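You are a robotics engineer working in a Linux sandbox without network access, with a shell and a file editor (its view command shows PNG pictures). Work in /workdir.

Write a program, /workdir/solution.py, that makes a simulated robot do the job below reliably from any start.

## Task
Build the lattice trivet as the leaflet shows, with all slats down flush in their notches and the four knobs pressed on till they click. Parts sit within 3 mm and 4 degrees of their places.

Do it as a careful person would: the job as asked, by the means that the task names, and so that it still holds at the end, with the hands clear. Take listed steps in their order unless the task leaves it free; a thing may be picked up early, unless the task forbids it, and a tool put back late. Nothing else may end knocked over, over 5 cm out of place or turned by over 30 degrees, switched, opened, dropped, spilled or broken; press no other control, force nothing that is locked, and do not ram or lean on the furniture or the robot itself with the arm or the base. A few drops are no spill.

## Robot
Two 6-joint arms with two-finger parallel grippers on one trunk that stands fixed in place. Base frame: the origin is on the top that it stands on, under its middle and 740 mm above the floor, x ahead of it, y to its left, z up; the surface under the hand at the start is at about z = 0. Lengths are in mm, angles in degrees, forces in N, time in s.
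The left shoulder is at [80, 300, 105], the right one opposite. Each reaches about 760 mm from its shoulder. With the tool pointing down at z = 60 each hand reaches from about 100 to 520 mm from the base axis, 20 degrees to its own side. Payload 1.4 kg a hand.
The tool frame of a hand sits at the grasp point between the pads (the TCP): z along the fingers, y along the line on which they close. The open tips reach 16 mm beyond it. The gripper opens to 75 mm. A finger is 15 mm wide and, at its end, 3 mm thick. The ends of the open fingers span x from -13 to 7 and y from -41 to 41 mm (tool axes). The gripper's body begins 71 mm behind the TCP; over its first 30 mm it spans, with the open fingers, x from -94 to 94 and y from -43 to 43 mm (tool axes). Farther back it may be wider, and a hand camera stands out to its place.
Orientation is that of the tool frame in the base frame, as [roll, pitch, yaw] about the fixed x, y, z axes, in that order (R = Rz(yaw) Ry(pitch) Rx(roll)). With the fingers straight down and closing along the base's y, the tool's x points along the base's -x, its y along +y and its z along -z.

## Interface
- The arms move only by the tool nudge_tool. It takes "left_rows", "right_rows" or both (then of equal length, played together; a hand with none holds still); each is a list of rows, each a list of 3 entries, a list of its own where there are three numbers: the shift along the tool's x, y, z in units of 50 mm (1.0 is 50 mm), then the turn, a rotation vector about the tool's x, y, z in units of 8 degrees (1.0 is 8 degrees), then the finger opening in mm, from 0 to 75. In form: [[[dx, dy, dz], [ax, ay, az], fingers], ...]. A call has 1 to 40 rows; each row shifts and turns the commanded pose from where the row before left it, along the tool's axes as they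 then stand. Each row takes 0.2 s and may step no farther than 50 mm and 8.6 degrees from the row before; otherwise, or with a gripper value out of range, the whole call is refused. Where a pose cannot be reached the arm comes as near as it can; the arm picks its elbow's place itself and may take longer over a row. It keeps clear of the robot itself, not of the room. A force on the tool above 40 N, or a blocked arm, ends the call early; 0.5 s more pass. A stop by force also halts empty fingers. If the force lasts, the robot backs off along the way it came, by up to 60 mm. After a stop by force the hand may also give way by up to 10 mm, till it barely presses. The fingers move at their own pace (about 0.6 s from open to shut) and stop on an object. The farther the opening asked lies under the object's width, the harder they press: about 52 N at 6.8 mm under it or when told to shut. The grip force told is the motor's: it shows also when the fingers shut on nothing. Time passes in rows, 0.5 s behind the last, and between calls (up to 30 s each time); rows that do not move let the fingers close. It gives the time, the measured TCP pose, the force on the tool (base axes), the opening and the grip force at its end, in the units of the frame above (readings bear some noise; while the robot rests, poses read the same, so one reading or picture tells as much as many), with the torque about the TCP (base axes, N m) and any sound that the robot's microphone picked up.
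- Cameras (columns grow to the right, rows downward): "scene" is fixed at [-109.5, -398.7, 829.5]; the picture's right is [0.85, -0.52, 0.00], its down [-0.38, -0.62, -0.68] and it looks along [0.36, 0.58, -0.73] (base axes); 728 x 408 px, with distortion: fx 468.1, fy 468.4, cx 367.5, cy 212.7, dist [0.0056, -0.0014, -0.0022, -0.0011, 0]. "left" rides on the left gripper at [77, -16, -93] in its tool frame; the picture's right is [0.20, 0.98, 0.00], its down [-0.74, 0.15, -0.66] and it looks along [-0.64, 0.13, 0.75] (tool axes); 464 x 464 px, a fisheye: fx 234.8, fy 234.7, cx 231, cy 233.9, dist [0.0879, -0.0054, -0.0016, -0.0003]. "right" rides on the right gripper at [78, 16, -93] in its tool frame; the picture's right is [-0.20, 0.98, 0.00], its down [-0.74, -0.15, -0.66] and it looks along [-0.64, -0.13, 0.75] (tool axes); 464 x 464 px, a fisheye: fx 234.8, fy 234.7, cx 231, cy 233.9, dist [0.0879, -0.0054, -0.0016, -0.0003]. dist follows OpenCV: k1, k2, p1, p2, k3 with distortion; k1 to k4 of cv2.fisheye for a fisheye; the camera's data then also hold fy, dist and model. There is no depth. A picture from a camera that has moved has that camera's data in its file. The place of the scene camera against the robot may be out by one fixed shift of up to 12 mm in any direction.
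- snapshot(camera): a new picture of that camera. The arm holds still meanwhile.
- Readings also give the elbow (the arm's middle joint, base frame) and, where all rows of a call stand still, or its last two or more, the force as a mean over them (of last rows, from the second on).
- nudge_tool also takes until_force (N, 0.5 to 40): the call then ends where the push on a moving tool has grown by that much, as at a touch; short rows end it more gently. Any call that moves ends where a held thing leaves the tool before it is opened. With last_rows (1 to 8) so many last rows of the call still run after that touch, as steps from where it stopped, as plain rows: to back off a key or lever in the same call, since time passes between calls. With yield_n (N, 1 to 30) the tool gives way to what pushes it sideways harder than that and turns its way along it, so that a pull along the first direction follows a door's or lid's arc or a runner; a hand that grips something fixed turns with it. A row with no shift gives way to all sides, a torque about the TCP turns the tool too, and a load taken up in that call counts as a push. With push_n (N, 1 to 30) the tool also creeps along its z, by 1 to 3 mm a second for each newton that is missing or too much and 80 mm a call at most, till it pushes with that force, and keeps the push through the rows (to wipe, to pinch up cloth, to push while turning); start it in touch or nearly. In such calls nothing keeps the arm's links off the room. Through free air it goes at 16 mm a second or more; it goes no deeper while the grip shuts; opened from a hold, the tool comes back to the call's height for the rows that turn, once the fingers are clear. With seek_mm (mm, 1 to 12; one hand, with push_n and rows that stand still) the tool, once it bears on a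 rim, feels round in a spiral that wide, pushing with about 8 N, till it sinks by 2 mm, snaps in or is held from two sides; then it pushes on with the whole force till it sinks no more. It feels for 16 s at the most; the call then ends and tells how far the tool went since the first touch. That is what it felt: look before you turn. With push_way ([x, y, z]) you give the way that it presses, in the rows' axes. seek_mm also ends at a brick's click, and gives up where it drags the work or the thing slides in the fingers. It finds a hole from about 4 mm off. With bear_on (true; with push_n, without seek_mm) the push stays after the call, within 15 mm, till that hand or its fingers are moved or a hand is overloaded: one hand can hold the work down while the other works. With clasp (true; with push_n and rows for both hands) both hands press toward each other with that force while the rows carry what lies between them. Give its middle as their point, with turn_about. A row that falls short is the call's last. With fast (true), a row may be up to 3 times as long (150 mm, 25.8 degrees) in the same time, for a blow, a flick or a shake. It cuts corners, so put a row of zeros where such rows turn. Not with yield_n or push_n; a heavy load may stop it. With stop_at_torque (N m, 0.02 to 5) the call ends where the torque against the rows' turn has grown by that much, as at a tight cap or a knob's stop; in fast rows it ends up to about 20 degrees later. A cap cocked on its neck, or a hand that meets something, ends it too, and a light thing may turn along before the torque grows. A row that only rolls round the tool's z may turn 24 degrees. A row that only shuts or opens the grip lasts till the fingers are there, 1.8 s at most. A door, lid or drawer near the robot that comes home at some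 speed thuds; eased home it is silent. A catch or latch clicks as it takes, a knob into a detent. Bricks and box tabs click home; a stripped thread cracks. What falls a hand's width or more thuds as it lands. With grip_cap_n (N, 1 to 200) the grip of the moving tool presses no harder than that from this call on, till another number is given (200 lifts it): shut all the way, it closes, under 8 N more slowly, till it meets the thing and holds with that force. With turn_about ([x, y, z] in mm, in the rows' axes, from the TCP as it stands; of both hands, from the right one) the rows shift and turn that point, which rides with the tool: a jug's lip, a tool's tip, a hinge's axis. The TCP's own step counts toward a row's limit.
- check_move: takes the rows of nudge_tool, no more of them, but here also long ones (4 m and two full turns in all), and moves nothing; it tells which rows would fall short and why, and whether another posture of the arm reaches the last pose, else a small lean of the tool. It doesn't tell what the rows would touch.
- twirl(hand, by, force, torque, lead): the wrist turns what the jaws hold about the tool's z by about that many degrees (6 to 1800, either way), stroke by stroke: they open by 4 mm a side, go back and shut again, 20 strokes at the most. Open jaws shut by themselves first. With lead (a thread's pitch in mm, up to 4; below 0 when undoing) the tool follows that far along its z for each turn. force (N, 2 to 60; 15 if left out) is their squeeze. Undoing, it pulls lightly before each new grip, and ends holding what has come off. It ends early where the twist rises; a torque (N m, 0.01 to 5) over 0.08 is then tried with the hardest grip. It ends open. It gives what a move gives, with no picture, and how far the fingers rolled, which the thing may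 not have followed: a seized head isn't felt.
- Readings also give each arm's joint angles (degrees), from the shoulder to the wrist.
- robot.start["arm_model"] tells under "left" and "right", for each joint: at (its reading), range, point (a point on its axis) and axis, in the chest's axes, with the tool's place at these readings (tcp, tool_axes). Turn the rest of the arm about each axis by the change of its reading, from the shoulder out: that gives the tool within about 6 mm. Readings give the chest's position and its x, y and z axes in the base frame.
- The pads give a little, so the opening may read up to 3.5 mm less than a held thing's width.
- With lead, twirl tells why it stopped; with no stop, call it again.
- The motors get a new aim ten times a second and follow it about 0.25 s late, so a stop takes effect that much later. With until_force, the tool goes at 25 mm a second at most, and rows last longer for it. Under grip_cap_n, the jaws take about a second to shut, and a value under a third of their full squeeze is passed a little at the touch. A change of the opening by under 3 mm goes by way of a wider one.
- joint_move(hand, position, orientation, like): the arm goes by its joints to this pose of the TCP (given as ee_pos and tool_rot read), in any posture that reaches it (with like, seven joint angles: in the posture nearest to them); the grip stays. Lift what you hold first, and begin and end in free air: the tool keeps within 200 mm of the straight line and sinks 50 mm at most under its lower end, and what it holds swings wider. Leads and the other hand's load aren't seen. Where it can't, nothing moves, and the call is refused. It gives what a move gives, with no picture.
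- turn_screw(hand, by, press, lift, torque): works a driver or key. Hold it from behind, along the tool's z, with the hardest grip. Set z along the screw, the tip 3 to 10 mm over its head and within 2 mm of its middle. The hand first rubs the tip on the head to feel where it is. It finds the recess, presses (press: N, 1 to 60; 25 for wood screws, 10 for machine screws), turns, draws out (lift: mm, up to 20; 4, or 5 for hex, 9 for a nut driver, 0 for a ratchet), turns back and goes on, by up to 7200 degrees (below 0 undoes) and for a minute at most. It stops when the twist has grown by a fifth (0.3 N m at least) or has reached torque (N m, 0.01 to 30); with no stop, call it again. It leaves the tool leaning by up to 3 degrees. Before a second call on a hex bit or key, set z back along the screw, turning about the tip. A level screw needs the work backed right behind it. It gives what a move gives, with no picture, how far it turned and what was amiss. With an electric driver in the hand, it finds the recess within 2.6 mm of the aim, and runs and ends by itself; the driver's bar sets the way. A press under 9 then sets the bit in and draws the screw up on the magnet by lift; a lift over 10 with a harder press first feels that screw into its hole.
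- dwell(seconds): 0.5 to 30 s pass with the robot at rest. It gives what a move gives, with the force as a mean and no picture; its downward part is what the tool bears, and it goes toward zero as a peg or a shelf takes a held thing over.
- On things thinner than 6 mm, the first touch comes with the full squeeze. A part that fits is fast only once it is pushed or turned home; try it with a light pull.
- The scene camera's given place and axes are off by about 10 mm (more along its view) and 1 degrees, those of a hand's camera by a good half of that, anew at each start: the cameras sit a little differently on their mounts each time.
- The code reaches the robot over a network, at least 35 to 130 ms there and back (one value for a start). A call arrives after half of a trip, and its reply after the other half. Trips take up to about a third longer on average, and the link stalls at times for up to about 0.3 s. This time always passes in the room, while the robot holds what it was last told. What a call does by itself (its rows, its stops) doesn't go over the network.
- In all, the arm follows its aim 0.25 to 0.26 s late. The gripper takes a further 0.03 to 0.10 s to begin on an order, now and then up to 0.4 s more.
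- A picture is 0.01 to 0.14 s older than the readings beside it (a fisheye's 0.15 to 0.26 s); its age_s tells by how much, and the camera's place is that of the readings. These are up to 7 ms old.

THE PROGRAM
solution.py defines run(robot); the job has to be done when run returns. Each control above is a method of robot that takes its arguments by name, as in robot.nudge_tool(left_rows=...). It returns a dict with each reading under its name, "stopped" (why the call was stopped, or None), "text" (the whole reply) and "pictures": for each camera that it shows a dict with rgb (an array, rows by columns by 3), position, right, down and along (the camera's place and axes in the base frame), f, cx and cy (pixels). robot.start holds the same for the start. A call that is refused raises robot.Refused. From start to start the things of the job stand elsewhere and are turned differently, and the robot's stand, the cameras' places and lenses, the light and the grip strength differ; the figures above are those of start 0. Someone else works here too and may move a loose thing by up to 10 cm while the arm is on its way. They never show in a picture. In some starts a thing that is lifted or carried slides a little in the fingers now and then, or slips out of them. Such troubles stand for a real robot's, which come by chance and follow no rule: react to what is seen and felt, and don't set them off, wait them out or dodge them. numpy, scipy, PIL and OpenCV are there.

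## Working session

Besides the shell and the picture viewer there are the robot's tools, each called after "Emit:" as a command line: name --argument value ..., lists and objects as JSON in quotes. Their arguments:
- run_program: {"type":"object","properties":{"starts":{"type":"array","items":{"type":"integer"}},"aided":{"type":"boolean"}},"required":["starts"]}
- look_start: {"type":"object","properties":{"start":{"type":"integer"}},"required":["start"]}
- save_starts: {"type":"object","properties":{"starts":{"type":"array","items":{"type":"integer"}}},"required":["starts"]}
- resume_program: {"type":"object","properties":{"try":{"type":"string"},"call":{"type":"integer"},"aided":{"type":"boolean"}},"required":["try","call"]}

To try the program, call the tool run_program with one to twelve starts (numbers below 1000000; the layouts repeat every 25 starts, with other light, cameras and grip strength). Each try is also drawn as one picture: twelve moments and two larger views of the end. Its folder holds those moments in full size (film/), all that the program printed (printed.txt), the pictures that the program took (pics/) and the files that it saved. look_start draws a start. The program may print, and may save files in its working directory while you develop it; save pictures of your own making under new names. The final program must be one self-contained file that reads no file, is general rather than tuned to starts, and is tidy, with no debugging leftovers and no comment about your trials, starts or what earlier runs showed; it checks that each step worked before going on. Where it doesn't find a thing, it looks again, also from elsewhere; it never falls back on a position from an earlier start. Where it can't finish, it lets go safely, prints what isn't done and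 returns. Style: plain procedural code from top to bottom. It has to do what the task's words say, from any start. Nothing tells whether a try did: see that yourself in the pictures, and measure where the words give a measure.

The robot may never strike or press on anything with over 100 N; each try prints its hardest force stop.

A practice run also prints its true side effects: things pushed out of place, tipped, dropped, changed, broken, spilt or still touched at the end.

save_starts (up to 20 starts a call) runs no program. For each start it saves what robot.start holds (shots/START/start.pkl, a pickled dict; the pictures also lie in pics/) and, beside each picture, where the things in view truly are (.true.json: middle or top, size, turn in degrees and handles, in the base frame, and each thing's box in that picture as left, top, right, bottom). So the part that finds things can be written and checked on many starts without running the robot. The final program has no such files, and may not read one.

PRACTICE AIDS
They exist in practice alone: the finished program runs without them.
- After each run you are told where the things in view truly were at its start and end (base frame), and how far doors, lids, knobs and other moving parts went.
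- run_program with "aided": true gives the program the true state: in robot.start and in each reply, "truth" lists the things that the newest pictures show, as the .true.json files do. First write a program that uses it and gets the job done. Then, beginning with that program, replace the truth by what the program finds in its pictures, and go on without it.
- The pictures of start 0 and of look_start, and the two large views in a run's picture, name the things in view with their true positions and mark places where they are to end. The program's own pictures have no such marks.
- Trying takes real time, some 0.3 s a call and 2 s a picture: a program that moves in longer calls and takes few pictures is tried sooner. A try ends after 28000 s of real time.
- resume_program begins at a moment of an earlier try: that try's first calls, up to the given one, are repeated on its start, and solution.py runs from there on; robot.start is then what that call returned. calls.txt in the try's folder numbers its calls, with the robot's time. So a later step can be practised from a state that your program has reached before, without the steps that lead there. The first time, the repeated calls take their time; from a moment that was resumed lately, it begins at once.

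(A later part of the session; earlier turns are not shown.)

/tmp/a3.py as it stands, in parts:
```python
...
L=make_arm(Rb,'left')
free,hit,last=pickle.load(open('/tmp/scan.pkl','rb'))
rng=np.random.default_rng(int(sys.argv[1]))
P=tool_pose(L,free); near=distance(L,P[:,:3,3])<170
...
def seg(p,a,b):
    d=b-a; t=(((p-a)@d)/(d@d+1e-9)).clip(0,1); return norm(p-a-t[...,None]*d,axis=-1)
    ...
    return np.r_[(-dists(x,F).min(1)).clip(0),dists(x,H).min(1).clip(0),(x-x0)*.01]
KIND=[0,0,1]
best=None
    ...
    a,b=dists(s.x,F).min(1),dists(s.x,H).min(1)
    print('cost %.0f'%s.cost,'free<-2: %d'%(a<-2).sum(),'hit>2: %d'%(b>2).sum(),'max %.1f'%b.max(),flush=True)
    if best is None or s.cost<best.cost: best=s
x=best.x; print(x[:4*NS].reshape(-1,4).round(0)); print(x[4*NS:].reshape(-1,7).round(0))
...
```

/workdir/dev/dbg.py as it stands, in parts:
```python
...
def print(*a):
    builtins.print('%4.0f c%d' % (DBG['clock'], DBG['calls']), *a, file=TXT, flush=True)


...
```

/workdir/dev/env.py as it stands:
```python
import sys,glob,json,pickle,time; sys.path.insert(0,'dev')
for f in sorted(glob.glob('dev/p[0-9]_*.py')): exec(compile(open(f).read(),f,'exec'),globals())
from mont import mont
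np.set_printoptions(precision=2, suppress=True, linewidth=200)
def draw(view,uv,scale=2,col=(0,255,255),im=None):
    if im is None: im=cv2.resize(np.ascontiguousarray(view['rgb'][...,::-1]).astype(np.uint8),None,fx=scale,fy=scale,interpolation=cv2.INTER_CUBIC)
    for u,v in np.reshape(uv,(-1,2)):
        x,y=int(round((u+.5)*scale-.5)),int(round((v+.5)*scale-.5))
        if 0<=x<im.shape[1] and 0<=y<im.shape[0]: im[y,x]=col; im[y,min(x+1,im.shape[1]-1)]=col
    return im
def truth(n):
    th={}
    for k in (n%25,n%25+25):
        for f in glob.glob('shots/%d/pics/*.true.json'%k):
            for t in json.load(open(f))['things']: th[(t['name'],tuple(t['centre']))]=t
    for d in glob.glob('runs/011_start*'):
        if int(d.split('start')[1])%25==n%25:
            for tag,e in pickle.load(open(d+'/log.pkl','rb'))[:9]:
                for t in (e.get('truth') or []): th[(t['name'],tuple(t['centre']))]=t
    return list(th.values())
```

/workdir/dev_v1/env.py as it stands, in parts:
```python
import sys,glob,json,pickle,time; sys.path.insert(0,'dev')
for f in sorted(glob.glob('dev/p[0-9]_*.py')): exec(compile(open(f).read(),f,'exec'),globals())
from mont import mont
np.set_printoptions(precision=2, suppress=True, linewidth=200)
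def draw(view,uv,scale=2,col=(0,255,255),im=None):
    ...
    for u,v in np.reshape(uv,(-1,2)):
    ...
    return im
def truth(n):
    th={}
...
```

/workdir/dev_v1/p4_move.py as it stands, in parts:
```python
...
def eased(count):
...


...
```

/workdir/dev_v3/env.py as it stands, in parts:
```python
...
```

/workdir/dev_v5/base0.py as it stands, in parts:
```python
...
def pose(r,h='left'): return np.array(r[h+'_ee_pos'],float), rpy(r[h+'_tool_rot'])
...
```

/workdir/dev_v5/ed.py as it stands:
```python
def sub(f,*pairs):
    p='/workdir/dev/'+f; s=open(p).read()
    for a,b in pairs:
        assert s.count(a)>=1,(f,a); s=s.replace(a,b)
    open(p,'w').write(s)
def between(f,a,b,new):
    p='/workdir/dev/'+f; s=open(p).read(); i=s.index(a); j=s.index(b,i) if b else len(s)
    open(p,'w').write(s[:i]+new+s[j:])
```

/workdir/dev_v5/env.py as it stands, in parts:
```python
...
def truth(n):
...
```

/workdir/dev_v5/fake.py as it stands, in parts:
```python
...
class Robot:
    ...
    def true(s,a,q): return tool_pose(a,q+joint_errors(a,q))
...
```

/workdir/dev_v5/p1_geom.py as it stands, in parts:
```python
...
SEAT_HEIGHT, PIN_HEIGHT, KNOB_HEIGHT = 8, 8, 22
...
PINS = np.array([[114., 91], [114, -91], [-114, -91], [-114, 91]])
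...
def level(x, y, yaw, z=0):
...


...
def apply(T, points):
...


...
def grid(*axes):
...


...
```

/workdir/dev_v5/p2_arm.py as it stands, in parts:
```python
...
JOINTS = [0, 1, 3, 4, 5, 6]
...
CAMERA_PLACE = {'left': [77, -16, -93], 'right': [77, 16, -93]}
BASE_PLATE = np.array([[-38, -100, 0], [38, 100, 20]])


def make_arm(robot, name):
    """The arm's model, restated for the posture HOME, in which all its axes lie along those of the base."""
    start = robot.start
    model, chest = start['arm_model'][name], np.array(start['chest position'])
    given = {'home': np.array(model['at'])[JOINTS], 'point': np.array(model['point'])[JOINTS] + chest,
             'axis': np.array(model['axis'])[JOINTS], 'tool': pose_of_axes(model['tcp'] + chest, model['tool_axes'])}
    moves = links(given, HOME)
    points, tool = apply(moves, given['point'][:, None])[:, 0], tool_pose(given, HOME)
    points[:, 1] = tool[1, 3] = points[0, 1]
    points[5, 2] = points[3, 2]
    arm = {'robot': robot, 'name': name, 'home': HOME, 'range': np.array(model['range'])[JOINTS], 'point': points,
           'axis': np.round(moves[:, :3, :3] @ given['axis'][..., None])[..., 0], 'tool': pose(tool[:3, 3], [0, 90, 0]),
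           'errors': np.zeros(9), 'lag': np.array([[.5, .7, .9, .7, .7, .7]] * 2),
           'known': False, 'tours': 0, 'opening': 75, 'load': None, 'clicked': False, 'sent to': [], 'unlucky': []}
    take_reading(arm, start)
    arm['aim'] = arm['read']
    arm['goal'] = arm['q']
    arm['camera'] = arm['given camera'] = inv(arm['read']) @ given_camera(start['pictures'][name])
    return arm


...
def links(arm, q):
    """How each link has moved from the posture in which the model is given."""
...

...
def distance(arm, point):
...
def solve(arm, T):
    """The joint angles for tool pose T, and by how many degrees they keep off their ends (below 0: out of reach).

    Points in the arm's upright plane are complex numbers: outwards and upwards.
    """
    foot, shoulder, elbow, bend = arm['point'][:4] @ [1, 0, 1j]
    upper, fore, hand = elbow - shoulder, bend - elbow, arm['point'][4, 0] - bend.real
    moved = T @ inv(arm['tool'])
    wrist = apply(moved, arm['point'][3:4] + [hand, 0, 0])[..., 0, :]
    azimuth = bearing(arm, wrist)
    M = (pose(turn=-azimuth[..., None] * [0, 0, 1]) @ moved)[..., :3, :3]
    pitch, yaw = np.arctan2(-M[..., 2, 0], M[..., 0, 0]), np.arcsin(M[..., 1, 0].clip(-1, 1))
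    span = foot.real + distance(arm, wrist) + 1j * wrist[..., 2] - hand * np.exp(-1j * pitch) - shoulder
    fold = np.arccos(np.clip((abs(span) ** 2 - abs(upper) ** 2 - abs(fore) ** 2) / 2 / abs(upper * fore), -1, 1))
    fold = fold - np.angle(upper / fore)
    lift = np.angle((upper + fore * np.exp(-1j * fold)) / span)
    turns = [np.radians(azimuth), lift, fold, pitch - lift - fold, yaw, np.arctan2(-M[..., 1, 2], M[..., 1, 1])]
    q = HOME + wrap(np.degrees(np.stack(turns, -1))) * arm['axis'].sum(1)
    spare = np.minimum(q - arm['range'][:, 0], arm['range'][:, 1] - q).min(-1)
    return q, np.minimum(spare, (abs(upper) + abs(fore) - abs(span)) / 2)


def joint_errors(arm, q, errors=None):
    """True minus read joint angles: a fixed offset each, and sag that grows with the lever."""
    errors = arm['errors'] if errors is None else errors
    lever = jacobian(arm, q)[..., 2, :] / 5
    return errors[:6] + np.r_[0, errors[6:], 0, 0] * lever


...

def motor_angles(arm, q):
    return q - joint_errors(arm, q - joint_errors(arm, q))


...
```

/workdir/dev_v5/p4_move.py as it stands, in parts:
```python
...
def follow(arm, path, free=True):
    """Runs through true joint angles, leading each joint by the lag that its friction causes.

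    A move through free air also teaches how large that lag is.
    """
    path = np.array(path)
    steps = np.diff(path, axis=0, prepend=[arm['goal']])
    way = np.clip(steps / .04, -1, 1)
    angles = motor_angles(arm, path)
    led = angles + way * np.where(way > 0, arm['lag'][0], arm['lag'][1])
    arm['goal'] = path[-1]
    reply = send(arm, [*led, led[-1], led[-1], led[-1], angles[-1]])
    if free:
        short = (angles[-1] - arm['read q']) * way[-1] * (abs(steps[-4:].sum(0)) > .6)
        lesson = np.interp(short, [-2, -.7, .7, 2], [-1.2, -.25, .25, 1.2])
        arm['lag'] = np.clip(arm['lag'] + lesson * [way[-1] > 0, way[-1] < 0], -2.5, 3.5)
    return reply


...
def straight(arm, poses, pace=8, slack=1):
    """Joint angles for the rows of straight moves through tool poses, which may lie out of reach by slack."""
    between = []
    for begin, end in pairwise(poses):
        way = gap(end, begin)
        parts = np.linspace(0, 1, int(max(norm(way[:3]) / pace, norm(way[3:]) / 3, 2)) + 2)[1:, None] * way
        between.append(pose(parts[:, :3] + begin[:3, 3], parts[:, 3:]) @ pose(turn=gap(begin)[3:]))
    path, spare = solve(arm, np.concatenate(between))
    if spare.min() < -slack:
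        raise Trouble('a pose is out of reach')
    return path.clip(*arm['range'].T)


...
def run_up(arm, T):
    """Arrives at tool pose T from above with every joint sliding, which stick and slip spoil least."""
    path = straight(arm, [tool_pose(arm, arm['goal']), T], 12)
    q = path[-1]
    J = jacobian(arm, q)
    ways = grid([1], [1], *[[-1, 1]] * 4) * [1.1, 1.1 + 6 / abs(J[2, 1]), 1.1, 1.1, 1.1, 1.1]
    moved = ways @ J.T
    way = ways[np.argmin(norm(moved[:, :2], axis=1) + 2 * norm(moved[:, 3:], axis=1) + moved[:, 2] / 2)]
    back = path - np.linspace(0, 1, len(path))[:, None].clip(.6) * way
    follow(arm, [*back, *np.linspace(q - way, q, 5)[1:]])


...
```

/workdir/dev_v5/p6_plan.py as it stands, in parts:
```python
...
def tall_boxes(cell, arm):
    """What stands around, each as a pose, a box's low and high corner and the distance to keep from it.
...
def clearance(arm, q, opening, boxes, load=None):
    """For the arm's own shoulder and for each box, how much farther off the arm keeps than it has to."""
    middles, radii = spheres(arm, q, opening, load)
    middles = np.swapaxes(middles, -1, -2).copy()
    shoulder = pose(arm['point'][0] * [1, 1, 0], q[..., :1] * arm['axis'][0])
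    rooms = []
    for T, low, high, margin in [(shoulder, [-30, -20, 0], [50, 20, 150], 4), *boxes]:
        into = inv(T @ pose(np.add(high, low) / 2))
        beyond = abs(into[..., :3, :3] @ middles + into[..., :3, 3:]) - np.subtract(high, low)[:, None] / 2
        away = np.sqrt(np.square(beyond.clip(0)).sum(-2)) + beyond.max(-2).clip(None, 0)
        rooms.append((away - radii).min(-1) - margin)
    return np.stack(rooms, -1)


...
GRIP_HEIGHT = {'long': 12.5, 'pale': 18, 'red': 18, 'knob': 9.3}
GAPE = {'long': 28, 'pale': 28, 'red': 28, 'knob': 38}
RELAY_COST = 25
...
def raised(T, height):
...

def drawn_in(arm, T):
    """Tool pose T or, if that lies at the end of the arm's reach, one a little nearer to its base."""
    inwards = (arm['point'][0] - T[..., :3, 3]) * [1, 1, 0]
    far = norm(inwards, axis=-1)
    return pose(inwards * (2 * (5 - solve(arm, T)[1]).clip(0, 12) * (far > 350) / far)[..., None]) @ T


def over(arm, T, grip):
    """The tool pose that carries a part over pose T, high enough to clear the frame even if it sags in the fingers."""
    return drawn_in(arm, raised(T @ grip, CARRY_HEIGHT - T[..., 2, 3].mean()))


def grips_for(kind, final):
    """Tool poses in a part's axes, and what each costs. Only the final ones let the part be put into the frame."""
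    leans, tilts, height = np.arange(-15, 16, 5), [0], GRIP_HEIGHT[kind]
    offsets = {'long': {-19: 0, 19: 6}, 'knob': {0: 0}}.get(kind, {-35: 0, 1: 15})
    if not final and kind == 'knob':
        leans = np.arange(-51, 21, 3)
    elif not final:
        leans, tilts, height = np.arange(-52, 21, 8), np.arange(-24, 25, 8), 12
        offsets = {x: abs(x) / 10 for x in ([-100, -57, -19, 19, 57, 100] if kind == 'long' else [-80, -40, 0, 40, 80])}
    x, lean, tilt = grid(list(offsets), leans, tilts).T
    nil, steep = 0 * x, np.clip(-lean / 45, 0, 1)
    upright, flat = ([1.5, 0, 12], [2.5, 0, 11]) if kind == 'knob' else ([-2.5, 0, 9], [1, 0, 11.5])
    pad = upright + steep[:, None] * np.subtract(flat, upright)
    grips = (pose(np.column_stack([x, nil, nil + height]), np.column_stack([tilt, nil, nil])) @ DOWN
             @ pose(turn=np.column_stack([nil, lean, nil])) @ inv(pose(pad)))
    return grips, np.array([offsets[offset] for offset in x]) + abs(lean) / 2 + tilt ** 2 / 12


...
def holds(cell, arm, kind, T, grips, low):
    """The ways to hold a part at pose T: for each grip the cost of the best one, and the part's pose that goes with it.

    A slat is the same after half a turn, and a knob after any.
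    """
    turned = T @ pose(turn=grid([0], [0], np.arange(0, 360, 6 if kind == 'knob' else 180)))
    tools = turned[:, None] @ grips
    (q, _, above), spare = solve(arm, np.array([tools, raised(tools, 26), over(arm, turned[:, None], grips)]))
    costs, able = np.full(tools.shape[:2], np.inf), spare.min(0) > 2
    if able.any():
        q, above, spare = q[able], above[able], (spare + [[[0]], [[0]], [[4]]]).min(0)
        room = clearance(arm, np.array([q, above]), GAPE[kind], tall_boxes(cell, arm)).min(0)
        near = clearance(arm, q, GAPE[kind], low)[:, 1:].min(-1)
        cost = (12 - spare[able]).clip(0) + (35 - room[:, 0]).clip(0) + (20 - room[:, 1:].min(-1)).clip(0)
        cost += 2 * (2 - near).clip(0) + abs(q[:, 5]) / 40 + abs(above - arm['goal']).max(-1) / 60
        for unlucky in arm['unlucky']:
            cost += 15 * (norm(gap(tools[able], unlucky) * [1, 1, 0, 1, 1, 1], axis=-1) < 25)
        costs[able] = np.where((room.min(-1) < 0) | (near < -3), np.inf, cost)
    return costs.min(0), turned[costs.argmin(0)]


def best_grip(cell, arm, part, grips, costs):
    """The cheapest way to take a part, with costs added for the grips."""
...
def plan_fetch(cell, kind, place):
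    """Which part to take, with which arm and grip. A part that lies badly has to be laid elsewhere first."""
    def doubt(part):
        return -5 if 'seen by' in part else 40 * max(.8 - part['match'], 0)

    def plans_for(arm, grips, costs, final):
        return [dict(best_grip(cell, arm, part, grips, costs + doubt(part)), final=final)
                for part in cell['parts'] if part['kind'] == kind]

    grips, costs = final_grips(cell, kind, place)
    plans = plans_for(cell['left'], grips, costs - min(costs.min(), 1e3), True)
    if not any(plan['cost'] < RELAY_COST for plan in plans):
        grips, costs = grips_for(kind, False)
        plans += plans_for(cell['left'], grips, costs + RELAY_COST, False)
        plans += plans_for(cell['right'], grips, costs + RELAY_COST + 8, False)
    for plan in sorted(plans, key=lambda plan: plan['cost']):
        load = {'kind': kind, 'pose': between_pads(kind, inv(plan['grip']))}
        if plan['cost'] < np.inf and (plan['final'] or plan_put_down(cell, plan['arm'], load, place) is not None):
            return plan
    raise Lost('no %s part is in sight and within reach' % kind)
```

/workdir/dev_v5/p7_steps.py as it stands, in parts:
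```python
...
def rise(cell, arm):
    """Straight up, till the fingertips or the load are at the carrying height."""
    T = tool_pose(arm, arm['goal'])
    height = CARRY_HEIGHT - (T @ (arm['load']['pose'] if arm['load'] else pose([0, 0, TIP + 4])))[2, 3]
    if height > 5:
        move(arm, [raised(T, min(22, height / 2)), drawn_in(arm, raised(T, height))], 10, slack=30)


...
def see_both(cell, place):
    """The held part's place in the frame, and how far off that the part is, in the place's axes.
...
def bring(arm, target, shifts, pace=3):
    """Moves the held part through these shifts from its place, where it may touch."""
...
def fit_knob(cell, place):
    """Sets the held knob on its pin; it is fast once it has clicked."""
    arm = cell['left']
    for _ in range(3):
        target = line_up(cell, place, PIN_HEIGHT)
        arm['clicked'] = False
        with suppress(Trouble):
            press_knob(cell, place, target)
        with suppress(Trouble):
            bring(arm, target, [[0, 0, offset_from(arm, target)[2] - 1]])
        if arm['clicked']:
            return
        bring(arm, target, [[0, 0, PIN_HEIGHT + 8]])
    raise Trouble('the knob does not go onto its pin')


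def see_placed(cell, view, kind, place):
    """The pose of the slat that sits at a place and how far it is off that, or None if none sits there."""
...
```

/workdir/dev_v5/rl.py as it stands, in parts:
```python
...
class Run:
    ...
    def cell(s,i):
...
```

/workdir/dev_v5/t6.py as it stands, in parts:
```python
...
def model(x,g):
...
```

```bash
cd /workdir; export OMP_NUM_THREADS=1 OPENBLAS_NUM_THREADS=1; cat > /tmp/a6.py <<'E'
src=open('/tmp/a3.py').read(); exec(src[:src.index('KIND=[0,0,1]')])
NO=int(sys.argv[2])
def dists(x,fs):
    h=x[:16].reshape(4,4); h=np.vstack([h,h[2:]*[1,-1,1,1]])
    o=x[16:].reshape(-1,3); c=np.column_stack([o[:,0],0*o[:,0],o[:,1]])
    p=apply(fs[1],h[:,:3])
    return (norm(p[:,:,None]-c,axis=-1)-h[:,3,None]-o[:,2]).reshape(len(p),-1)
def res(x):
    return np.r_[(-dists(x,F).min(1)).clip(0),dists(x,H).min(1).clip(0),(x-x0)*.02]
for trial in range(5):
    o=[[5,-3,39]]+[[18-z*.15,z,27] for z in np.linspace(45,170,NO)]
    x0=np.r_[78,-16,-118,23,58,-14,-116,25,-6,48,-60,18,-3,41,-13,11,np.ravel(o)].astype(float); x0=x0+rng.normal(size=len(x0))*3
    s=least_squares(res,x0,loss='soft_l1',f_scale=1.5,max_nfev=50)
    a,b=dists(s.x,F).min(1),dists(s.x,H).min(1)
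    print('cost %.0f'%s.cost,'free<-2: %d'%(a<-2).sum(),'min %.1f'%a.min(),'hit>2: %d'%(b>2).sum(),'max %.1f'%b.max(),s.x[:16].round(0),s.x[16:].round(0),flush=True)
E
(timeout 500 python3 /tmp/a6.py 1 3 > /tmp/o1.txt 2>&1 &  timeout 500 python3 /tmp/a6.py 2 5 > /tmp/o2.txt 2>&1; wait); tail -n 5 /tmp/o1.txt /tmp/o2.txt
```

```text
==> /tmp/o1.txt <==
cost 529 free<-2: 68 min -4.6 hit>2: 60 max 8.3 [  92.  -21. -118.   29.   79.  -21. -104.   30.    3.   61.  -41.   16.    6.   46.    7.   12.] [-27. -10.  52.   4.  41.  25.  -6. 107.  25. -13. 166.  29.]
cost 529 free<-2: 69 min -4.6 hit>2: 56 max 8.1 [  91.  -21. -119.   29.   78.  -21. -105.   30.    2.   60.  -41.   16.    6.   46.    6.   12.] [-25. -10.  51.   5.  42.  25.  -5. 107.  25.  -7. 174.  29.]
cost 549 free<-2: 62 min -5.5 hit>2: 65 max 7.9 [ 101.  -18. -105.   19.   81.  -22. -108.   33.    3.   60.  -42.   18.    6.   46.    6.   14.] [-25.  -9.  50.   1.  40.  25. -11.  99.  27.  -7. 169.  32.]
cost 561 free<-2: 72 min -4.8 hit>2: 68 max 8.3 [  93.  -21. -108.   25.   78.  -22. -106.   30.    2.   59.  -44.   16.    5.   46.    4.   11.] [-22. -10.  50.  -1.  41.  29.  -9.  98.  27. -13. 166.  24.]
cost 596 free<-2: 67 min -5.5 hit>2: 63 max 8.4 [  89.  -22. -111.   27.   71.  -15. -107.   24.    0.   57.  -50.   17.    4.   45.   -3.   12.] [-14.  -5.  47.  -2.  47.  31.  -8. 101.  29.  -4. 177.  29.]

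==> /tmp/o2.txt <==
cost 504 free<-2: 58 min -4.8 hit>2: 50 max 8.5 [  88.  -22. -109.   24.   71.  -20. -110.   27.    0.   57.  -49.   14.    4.   44.   -3.   10.] [-14.  -7.  49.   6.  34.  29.  -3.  56.  32.  -6.  98.  29.  -2. 131.  29.  -4. 167.  31.]
cost 510 free<-2: 54 min -5.1 hit>2: 60 max 7.4 [  81.  -20. -110.   25.   64.  -20. -118.   30.    0.   57.  -49.   15.    5.   45.   -1.    9.] [-16.  -5.  51.  17.  32.  24.  10.  54.  25.   7.  97.  22.  -0. 141.  28.  -5. 168.  30.]
cost 514 free<-2: 59 min -5.0 hit>2: 52 max 8.3 [  88.  -22. -109.   26.   73.  -15. -106.   23.    1.   58.  -47.   15.    5.   45.   -0.   11.] [-16.  -8.  49.   4.  33.  29.  -5.  55.  32.  -8.  99.  29.   5. 138.  23. -12. 171.  25.]
cost 509 free<-2: 65 min -4.7 hit>2: 49 max 8.5 [  88.  -21. -108.   24.   72.  -20. -110.   28.    0.   57.  -49.   15.    4.   45.   -2.   10.] [-14.  -7.  49.   6.  35.  28.  -3.  56.  31.  -5. 100.  28.   1. 135.  20.  -4. 170.  30.]
cost 506 free<-2: 57 min -4.8 hit>2: 50 max 8.4 [  88.  -22. -109.   26.   71.  -20. -110.   29.   -0.   57.  -50.   17.    4.   45.   -3.   12.] [-14.  -7.  46.   6.  35.  26.  -3.  56.  30.  -5. 101.  27.  -5. 136.  26.  -5. 171.  26.]
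```

```bash
cd /workdir; export OMP_NUM_THREADS=1 OPENBLAS_NUM_THREADS=1; cat > /tmp/a7.py <<'E'
src=open('/tmp/a3.py').read(); exec(src[:src.index('KIND=[0,0,1]')])
def dists(x,fs):
    h=x[:12].reshape(3,4); h=np.vstack([h,h[1:]*[1,-1,1,1]]); o=x[12:]
    p=apply(fs[1],h[:,:3]); s=apply(fs[0],h[:,:3])
    if sys.argv[2]=='a': sh=norm(p-[o[0],0,o[1]],axis=-1)-o[2]
    else: sh=seg(s,np.array([o[0]+20,0,0]),np.array([o[0]+20,0,105+o[1]]))-o[2]
    return np.concatenate([sh-h[:,3],seg(p,np.array([0.,0,0]),np.array([0.,0,264]))-30-h[:,3]],1)
def res(x):
    return np.r_[(-dists(x,F).min(1)).clip(0),dists(x,H).min(1).clip(0),(x-x0)*.02]
for trial in range(4):
    x0=np.r_[75,-20,-110,28,0,57,-49,15,4,45,-2,10,-10,-7,48].astype(float); x0=x0+rng.normal(size=len(x0))*3
    s=least_squares(res,x0,loss='soft_l1',f_scale=1.5,max_nfev=60)
    a,b=dists(s.x,F).min(1),dists(s.x,H).min(1)
    print('cost %.0f'%s.cost,'free<-2: %d'%(a<-2).sum(),'min %.1f'%a.min(),'hit>2: %d'%(b>2).sum(),'max %.1f'%b.max(),s.x[:12].round(0),s.x[12:].round(0),flush=True)
E
(timeout 500 python3 /tmp/a7.py 1 a > /tmp/o1.txt 2>&1 &  timeout 500 python3 /tmp/a7.py 2 b > /tmp/o2.txt 2>&1; wait); tail -n 5 /tmp/o1.txt /tmp/o2.txt
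```

```text
==> /tmp/o1.txt <==
cost 720 free<-2: 89 min -7.3 hit>2: 93 max 6.9 [  87.  -22. -143.   34.   -2.   53.  -60.   28.    4.   43.  -11.   21.] [-55.  19.  80.]
cost 702 free<-2: 88 min -5.6 hit>2: 86 max 9.0 [  88.  -22. -148.   35.   -3.   53.  -61.   29.    0.   41.  -16.   25.] [-69.  33.  89.]
cost 720 free<-2: 87 min -7.4 hit>2: 93 max 6.9 [  87.  -22. -143.   34.   -2.   54.  -60.   28.    4.   43.  -11.   21.] [-55.  19.  80.]
cost 720 free<-2: 89 min -7.4 hit>2: 93 max 6.9 [  87.  -22. -143.   34.   -2.   54.  -60.   28.    4.   43.  -11.   21.] [-55.  19.  80.]

==> /tmp/o2.txt <==
cost 717 free<-2: 80 min -7.1 hit>2: 89 max 9.3 [  87.  -22. -151.   37.   -3.   53.  -61.   29.    1.   42.  -16.   24.] [-41.  15.  57.]
cost 717 free<-2: 80 min -7.1 hit>2: 89 max 9.3 [  87.  -22. -151.   37.   -3.   53.  -61.   29.    1.   42.  -16.   24.] [-41.  15.  57.]
cost 717 free<-2: 80 min -7.1 hit>2: 90 max 9.2 [  87.  -22. -151.   37.   -3.   53.  -61.   29.    1.   42.  -16.   24.] [-41.  15.  58.]
cost 717 free<-2: 80 min -7.1 hit>2: 89 max 9.3 [  87.  -22. -151.   37.   -3.   53.  -61.   29.    1.   42.  -16.   24.] [-41.  15.  57.]
```

```bash
cd /workdir; export OMP_NUM_THREADS=1 OPENBLAS_NUM_THREADS=1; cat > /tmp/a8.py <<'E'
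src=open('/tmp/a3.py').read(); exec(src[:src.index('KIND=[0,0,1]')].replace('int(sys.argv[1])','0'))
HS=np.array([[88,-22,-109,24],[72,-20,-110,28],[0,57,-49,15],[0,-57,-49,15],[4,45,-2,10],[4,-45,-2,10.]])
BS=np.array([[-14,0,-7,49],[6,0,35,28],[-3,0,56,31],[-4,0,100,28],[-4,0,135,27],[-4,0,170,30.]])
def own(q):
    m=links(L,q); h=apply(m[...,5,:,:]@L['tool'],HS[:,:3]); b=apply(m[...,1,:,:],L['point'][1]+BS[:,:3])
    return (norm(h[...,None,:]-b[...,None,:,:],axis=-1)-HS[:,3,None]-BS[:,3]).min((-1,-2))
a,b=own(fr),own(hit); print((a<-2).sum(),a.min(),(b>2).sum(),b.max(),np.percentile(b,[50,90,99]))
grips,_=grips_for('knob',True)
for r in (68,76,84,92,100):
    for g,lean in zip(grips,np.arange(-15,16,5)):
        if lean not in (-10,0,10,15): continue
        T=pose([60.1+r,300.1,28])@pose(turn=grid([0],[0],np.arange(0,90,3)))
        out=[]
        for dz in (-10,0,13,26,40):
            q,sp=solve(L,raised(T@g,dz)); out.append(np.where(sp>0,own(q),-99))
        out=np.array(out); k=out[:4].min(0).argmax()
        print('r',r,'lean',lean,'roll',k*3,out[:,k].round(0),'spare',solve(L,raised(T[k]@g,40))[1].round(0), 'old %.0f'%clearance(L,solve(L,T[k]@g)[0],38,[])[0])
for s in range(25):
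    f=[t for t in truth(s) if 'frame' in t['name']][0]
    T=level(*f['centre'][:2],f.get('turn',f.get('yaw',0)) if not isinstance(f.get('turn'),list) else 0)
    print(s,distance(L,apply(T,np.c_[PINS,PINS[:,0]*0])).min().round(),end='; ')
E
python3 /tmp/a8.py; python3 -c "
import json,glob;print(json.load(open(glob.glob('shots/0/pics/*.true.json')[0]))['things'][0])"
```

```text
100 -5.219657654199992 37 7.865877071817806 [-2.29  0.91  2.79]
r 68 lean -10 roll 21 [-10.  -9.  -6.  -7.  -9.] spare 9.0 old -7
r 68 lean 0 roll 24 [-7. -5. -1. -6. -8.] spare 8.0 old -0
r 68 lean 10 roll 27 [-4. -2.  1. -4. -6.] spare 7.0 old -0
r 68 lean 15 roll 27 [-2.  0.  3. -2. -4.] spare 7.0 old -0
r 76 lean -10 roll 21 [-6. -5. -2. -1. -3.] spare 11.0 old -2
r 76 lean 0 roll 27 [-1. -1.  2. -2. -4.] spare 9.0 old 5
r 76 lean 10 roll 27 [-0.  3.  7.  2.  0.] spare 8.0 old 1
r 76 lean 15 roll 30 [ 4.  7.  7.  2. -0.] spare 7.0 old 3
r 84 lean -10 roll 24 [-5. -3.  0.  3.  1.] spare 12.0 old 3
r 84 lean 0 roll 30 [2. 2. 5. 2. 0.] spare 11.0 old 9
r 84 lean 10 roll 30 [ 7. 11. 11.  6.  4.] spare 9.0 old 6
r 84 lean 15 roll 30 [ 9. 13. 13.  9.  7.] spare 8.0 old 5
r 92 lean -10 roll 27 [-2. -0.  3.  7.  6.] spare 13.0 old 0
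r 92 lean 0 roll 30 [ 8.  8. 10.  9.  7.] spare 12.0 old 10
r 92 lean 10 roll 30 [11. 15. 18. 13. 12.] spare 10.0 old 7
r 92 lean 15 roll 30 [14. 18. 20. 16. 14.] spare 9.0 old 10
r 100 lean -10 roll 30 [ 2.  3.  6. 10. 11.] spare 15.0 old 5
r 100 lean 0 roll 33 [12. 12. 14. 14. 12.] spare 13.0 old 15
r 100 lean 10 roll 33 [19. 22. 22. 18. 16.] spare 10.0 old 14
r 100 lean 15 roll 33 [22. 26. 25. 21. 19.] spare 9.0 old 18
0 118.0; 1 165.0; 2 201.0; 3 84.0; 4 217.0; 5 135.0; 6 129.0; 7 76.0; 8 115.0; 9 106.0; 10 97.0; 11 100.0; 12 110.0; 13 195.0; 14 91.0; 15 111.0; 16 215.0; 17 100.0; 18 108.0; 19 130.0; 20 239.0; 21 160.0; 22 187.0; 23 162.0; 24 219.0; {'name': 'trivet frame', 'centre': [246.0, 233.0, 18.0], 'size': [250.0, 200.0, 36.0], 'yaw': -95.0, 'tilt': 0, 'foot_top_z': [0.0, 36.0], 'box': [293, 171, 419, 281]}
```

```bash
cd /workdir; export OMP_NUM_THREADS=1 OPENBLAS_NUM_THREADS=1; cat > /tmp/e1.py <<'E'
import sys; sys.path.insert(0,'/workdir/dev')
from ed import *
sub('p2_arm.py',
("""BASE_PLATE = np.array([[-38, -100, 0], [38, 100, 20]])
""","""BASE_PLATE = np.array([[-38, -100, 0], [38, 100, 20]])
HAND_BALLS = np.array([[88., -22, -109, 24], [72, -20, -110, 28], [0, 57, -49, 15], [0, -57, -49, 15], [4, 45, -2, 10], [4, -45, -2, 10]])
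UPPER_ARM_BALLS = np.array([[-14., 0, -7, 49], [6, 0, 35, 28], [-3, 0, 56, 31], [-4, 0, 100, 28], [-4, 0, 135, 27], [-4, 0, 170, 30]])
"""),
("""    spare = np.minimum(q - arm['range'][:, 0], arm['range'][:, 1] - q).min(-1)
""","""    low, high = arm['range'].T + arm['errors'][:6]
    spare = np.minimum(q - low, high - q).min(-1)
"""),
("""def joint_errors(arm""",'''def own_room(arm, q):
    """How far the hand keeps off its own upper arm. The robot reckons that with the fingers wide open."""
    moves, side = links(arm, q), [1, 1 if arm['name'] == 'left' else -1, 1]
    hand = apply(moves[..., 5, :, :] @ arm['tool'], HAND_BALLS[:, :3] * side)
    upper = apply(moves[..., 1, :, :], arm['point'][1] + UPPER_ARM_BALLS[:, :3])
    apart = norm(hand[..., None, :] - upper[..., None, :, :], axis=-1)
    return (apart - HAND_BALLS[:, 3:] - UPPER_ARM_BALLS[:, 3]).min((-1, -2))


def joint_errors(arm'''),
("""def motor_angles(arm, q):
    return q - joint_errors(arm, q - joint_errors(arm, q))
""","""def motor_angles(arm, q):
    return (q - joint_errors(arm, q - joint_errors(arm, q))).clip(*arm['range'].T)
"""),
("""'range': np.array(model['range'])[JOINTS], 'point': points,""","""'range': np.array(model['range'])[JOINTS] + [.7, -.7], 'point': points,"""))
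sub('p4_move.py',
("""    led = angles + way * np.where(way > 0, arm['lag'][0], arm['lag'][1])
""","""    led = (angles + way * np.where(way > 0, arm['lag'][0], arm['lag'][1])).clip(*arm['range'].T)
"""),
("""    return path.clip(*arm['range'].T)
""","""    return path
"""),
("""    way = ways[np.argmin(norm(moved[:, :2], axis=1) + 2 * norm(moved[:, 3:], axis=1) + moved[:, 2] / 2)]
""","""    tight = (4 - own_room(arm, np.array([q - 1.7 * ways, q + .6 * ways])).min(0)).clip(0)
    way = ways[np.argmin(norm(moved[:, :2], axis=1) + 2 * norm(moved[:, 3:], axis=1) + moved[:, 2] / 2 + 3 * tight)]
"""))
sub('p6_plan.py',
('''"""For the arm's own shoulder and for each box, how much farther off the arm keeps than it has to."""''','''"""For the arm itself and for each box, how much farther off the hand and its load keep than they have to."""'''),
("""    return np.stack(rooms, -1)
""","""    return np.stack([np.minimum(rooms[0], own_room(arm, q)), *rooms[1:]], -1)
"""),
('''def drawn_in(arm, T):
    """Tool pose T or, if that lies at the end of the arm's reach, one a little nearer to its base."""
    inwards = (arm['point'][0] - T[..., :3, 3]) * [1, 1, 0]
    far = norm(inwards, axis=-1)
    return pose(inwards * (2 * (5 - solve(arm, T)[1]).clip(0, 12) * (far > 350) / far)[..., None]) @ T
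''','''def eased(arm, T):
    """Tool pose T, shifted a little inwards if it lies at the end of the arm's reach, or outwards if close to the arm."""
    outwards = (T[..., :3, 3] - arm['point'][0]) * [1, 1, 0]
    far, (q, spare) = norm(outwards, axis=-1), solve(arm, T)
    shift = 2 * np.where(far > 350, -(5 - spare).clip(0, 12), (14 - own_room(arm, q)).clip(0, 12))
    return pose(outwards * (shift / far)[..., None]) @ T
'''),
("drawn_in(arm, raised(T @ grip","eased(arm, raised(T @ grip"),
("""    leans, tilts, height = np.arange(-15, 16, 5), [0], GRIP_HEIGHT[kind]
""","""    leans, tilts, height = np.arange(-15, 26 if kind == 'knob' else 16, 5), [0], GRIP_HEIGHT[kind]
"""),
("""    (q, _, above), spare = solve(arm, np.array([tools, raised(tools, 26), over(arm, turned[:, None], grips)]))
""","""    (q, nearly, above), spare = solve(arm, np.array([tools, raised(tools, 26), over(arm, turned[:, None], grips)]))
"""),
("""        q, above, spare = q[able], above[able], (spare + [[[0]], [[0]], [[4]]]).min(0)
        room = clearance(arm, np.array([q, above]), GAPE[kind], tall_boxes(cell, arm)).min(0)
""","""        q, above, spare = q[able], above[able], (spare + [[[0]], [[0]], [[4]]]).min(0)
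        room = clearance(arm, np.array([q, nearly[able], above]), GAPE[kind], tall_boxes(cell, arm)).min(0)
"""),
("""        cost = (12 - spare[able]).clip(0) + (35 - room[:, 0]).clip(0) + (20 - room[:, 1:].min(-1)).clip(0)
""","""        cost = (12 - spare[able]).clip(0) + (20 - room[:, 1:].min(-1)).clip(0)
        cost += (25 - room[:, 0]).clip(0) + 4 * (8 - room[:, 0]).clip(0)
"""),
("""    def doubt(part):
        return -5 if 'seen by' in part else 40 * max(.8 - part['match'], 0)

    def plans_for(arm, grips, costs, final):
        return [dict(best_grip(cell, arm, part, grips, costs + doubt(part)), final=final)
""","""    def doubt(arm, part):
        return -20 * (part['seen by'] == arm['name']) if 'seen by' in part else 40 * max(.8 - part['match'], 0)

    def plans_for(arm, grips, costs, final):
        return [dict(best_grip(cell, arm, part, grips, costs + doubt(arm, part)), final=final)
"""),
("""    if not any(plan['cost'] < RELAY_COST for plan in plans):
        grips, costs = grips_for(kind, False)
        plans += plans_for(cell['left'], grips, costs + RELAY_COST, False)
        plans += plans_for(cell['right'], grips, costs + RELAY_COST + 8, False)
""","""    grips, costs = grips_for(kind, False)
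    plans += plans_for(cell['left'], grips, costs + RELAY_COST, False)
    plans += plans_for(cell['right'], grips, costs + RELAY_COST + 8, False)
"""))
sub('p7_steps.py',
("drawn_in(arm, raised(T, height))","eased(arm, raised(T, height))"),
('''    """Sets the held knob on its pin; it is fast once it has clicked."""''','''    """Sets the held knob on its pin. It is fast once it has clicked, or if a light pull does not take it off again."""'''),
("""        bring(arm, target, [[0, 0, PIN_HEIGHT + 8]])
    raise""","""        bring(arm, target, [[0, 0, PIN_HEIGHT + 8]])
        if see_both(cell, place)[1][2] < 4:
            bring(arm, target, [[0, 0, 0]])
            return
    raise"""))
E
python3 /tmp/e1.py; cat dev/t46.py; python3 - <<'E'
exec(open('dev/env.py').read())
for s in (0,1,2,3,5,8,13):
    class Rb: start=pickle.load(open('shots/%d/start.pkl'%s,'rb'))
    for n in ('left','right'):
        L=make_arm(Rb,n); print(L['read q']-np.array(Rb.start[n+'_joint angles'])[JOINTS],end=' ')
    print()
E
```

```text
# planning costs over all layouts; arg: source dir
import sys,glob,pickle
for f in sorted(glob.glob(sys.argv[1]+'/p[0-9]_*.py')): exec(compile(open(f).read(),f,'exec'),globals())
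LAY=pickle.load(open('dev/lay.pkl','rb'))
for n in range(25):
    class R: start=pickle.load(open('shots/%d/start.pkl'%n,'rb'))
    L=LAY[n]; cell={'left':make_arm(R,'left'),'right':make_arm(R,'right'),'frame':L['frame'],'leaflet':L['leaflet'],'parts':[dict(p,match=1) for p in L['parts']],'built':[]}
    fin=[final_grips(cell,k,p)[1].min() for k,p in JOBS]
    out=[]
    for p in cell['parts']:
        k=p['kind']; g,c=grips_for(k,True); a=best_grip(cell,cell['left'],p,g,c)['cost']
        if a>25:
            g,c=grips_for(k,False); out.append('%s%.0f/%.0f'%(k[0],a,min(best_grip(cell,cell[s],p,g,c)['cost'] for s in('left','right'))))
    print(n,' '.join('%.0f'%x for x in fin),'|',' '.join(out))
[-0.01 -0.06  0.01 -0.06 -0.   -0.01] [-0.03 -0.06  0.03  0.02 -0.01  0.07] 
[ 0.02 -0.02  0.   -0.03 -0.02  0.02] [-0.01  0.    0.08  0.03 -0.04 -0.01] 
[ 0.03  0.08 -0.09  0.07  0.03  0.03] [-0.02  0.03 -0.09  0.05  0.03  0.08] 
[-0.04  0.07 -0.04  0.09 -0.01 -0.04] [-0.04  0.01  0.07  0.02 -0.   -0.04] 
[-0.03 -0.01 -0.05  0.05 -0.05 -0.03] [ 0.04  0.04 -0.09  0.05 -0.01  0.04] 
[-0.06  0.05 -0.05  0.02  0.05  0.03] [ 0.01 -0.1   0.17 -0.08 -0.01  0.01] 
[ 0.   -0.03 -0.07 -0.   -0.    0.  ] [ 0.05 -0.07 -0.04  0.09 -0.04  0.  ] 
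```

```bash
cd /workdir; export OMP_NUM_THREADS=1 OPENBLAS_NUM_THREADS=1; sed -i 's/+ \[.7, -.7\]/+ [.4, -.4]/' dev/p2_arm.py; (python3 dev/t46.py dev_v5 > /tmp/o1.txt & python3 dev/t46.py dev > /tmp/o2.txt; wait); paste -d'\n' /tmp/o1.txt /tmp/o2.txt | cut -c1-170
```

```text
0 3 3 3 3 11 6 2 12 1 1 1 3 0 | 
0 4 3 3 3 10 3 2 8 1 1 1 4 0 | 
1 3 3 4 4 2 2 2 2 2 2 2 1 3 | linf/21 kinf/53 k29/29 k30/22 k32/22 r26/5
1 3 3 4 4 2 2 2 2 2 2 2 1 3 | linf/21 kinf/53 k29/29 k30/22 k32/22 r26/5
2 4 4 4 4 2 2 2 2 2 2 2 1 4 | kinf/25 kinf/35 r26/4
2 4 4 4 4 2 2 2 2 2 2 2 1 4 | kinf/25 kinf/35 r27/4
3 3 3 3 3 21 2 3 17 2 2 2 27 1 | 
3 9 3 3 3 20 2 3 9 2 2 2 29 1 | 
4 3 3 4 4 2 2 2 2 2 3 2 1 9 | linf/18 kinf/20 kinf/24 r33/4
4 3 3 4 4 2 2 2 2 2 3 2 1 9 | linf/18 kinf/20 kinf/24 r32/4
5 3 3 3 3 2 3 3 3 3 4 2 2 1 | p32/3 rinf/3
5 3 3 3 3 2 3 3 3 3 4 2 2 1 | p32/3 rinf/3
6 3 3 3 3 4 2 3 2 2 2 2 2 1 | 
6 3 3 3 3 1 2 3 2 2 2 2 2 1 | 
7 4 3 3 3 21 2 3 7 3 2 2 32 1 | 
7 5 3 3 3 19 2 3 2 3 2 2 36 1 | 
8 3 3 3 3 6 2 3 2 3 2 2 6 1 | rinf/3
8 3 3 3 3 4 2 3 2 3 2 2 5 1 | rinf/3
9 3 3 3 3 2 3 3 3 3 3 2 12 1 | rinf/4
9 3 3 3 3 2 3 3 3 3 3 2 12 1 | rinf/4
10 3 3 3 3 3 3 4 3 3 2 2 19 1 | pinf/3 rinf/3
10 3 3 3 3 3 3 4 3 3 2 2 17 1 | pinf/3 rinf/3
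11 3 3 3 3 19 2 3 10 2 3 2 17 1 | 
11 5 3 3 3 11 2 3 6 2 3 2 15 1 | 
12 9 3 3 3 19 10 2 19 2 2 2 8 1 | 
12 5 3 3 3 19 7 2 14 2 2 2 8 1 | 
13 3 3 3 3 1 1 1 1 1 1 1 1 3 | linf/19 kinf/34 kinf/19 kinf/21
13 3 3 3 3 1 1 1 1 1 1 1 1 3 | linf/19 kinf/34 kinf/19 kinf/21
14 3 3 3 3 8 3 3 2 3 2 2 23 1 | rinf/2
14 3 3 3 3 2 3 3 2 3 2 2 20 1 | rinf/2
15 3 3 3 3 2 3 3 2 3 3 2 8 1 | p49/3 rinf/3
15 3 3 3 3 2 3 3 2 3 3 2 8 1 | p48/3 rinf/3
16 3 4 4 4 2 2 2 2 2 3 2 1 6 | linf/21 kinf/24 kinf/20
16 3 4 4 4 2 2 2 2 2 3 2 1 6 | linf/22 kinf/24 kinf/20
17 3 3 3 3 19 2 3 16 2 2 2 17 1 | 
17 8 3 3 3 16 2 3 9 2 2 2 15 1 | 
18 3 3 3 3 2 3 3 3 3 3 2 10 1 | pinf/3 rinf/4
18 3 3 3 3 2 3 3 3 3 3 2 10 1 | pinf/3 rinf/4
19 3 3 3 3 1 2 3 2 2 2 2 2 1 | rinf/4
19 3 3 3 3 1 2 3 2 2 2 2 2 1 | rinf/4
20 3 3 3 3 1 1 1 1 1 3 1 0 10 | linf/33 kinf/30 kinf/23 kinf/37
20 3 3 3 3 1 1 1 1 1 3 1 0 10 | linf/33 kinf/30 kinf/23 k29/37
21 2 2 2 2 1 1 2 1 2 4 1 1 2 | l46/14 pinf/3 rinf/4
21 2 2 2 2 1 1 2 1 2 4 1 1 2 | linf/14 pinf/3 rinf/4
22 3 4 4 4 2 2 2 2 2 2 2 1 4 | kinf/30
22 3 4 4 4 2 2 2 2 2 2 2 1 4 | kinf/30
23 2 2 2 3 2 1 1 1 1 1 1 0 3 | linf/17 linf/25 kinf/21
23 2 2 2 3 2 1 1 1 1 1 1 0 3 | linf/17 linf/25 kinf/21
24 3 3 4 4 2 2 2 2 2 3 2 1 9 | linf/20 kinf/35 kinf/21
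24 3 3 4 4 2 2 2 2 2 3 2 1 9 | linf/20 kinf/35 kinf/21
```

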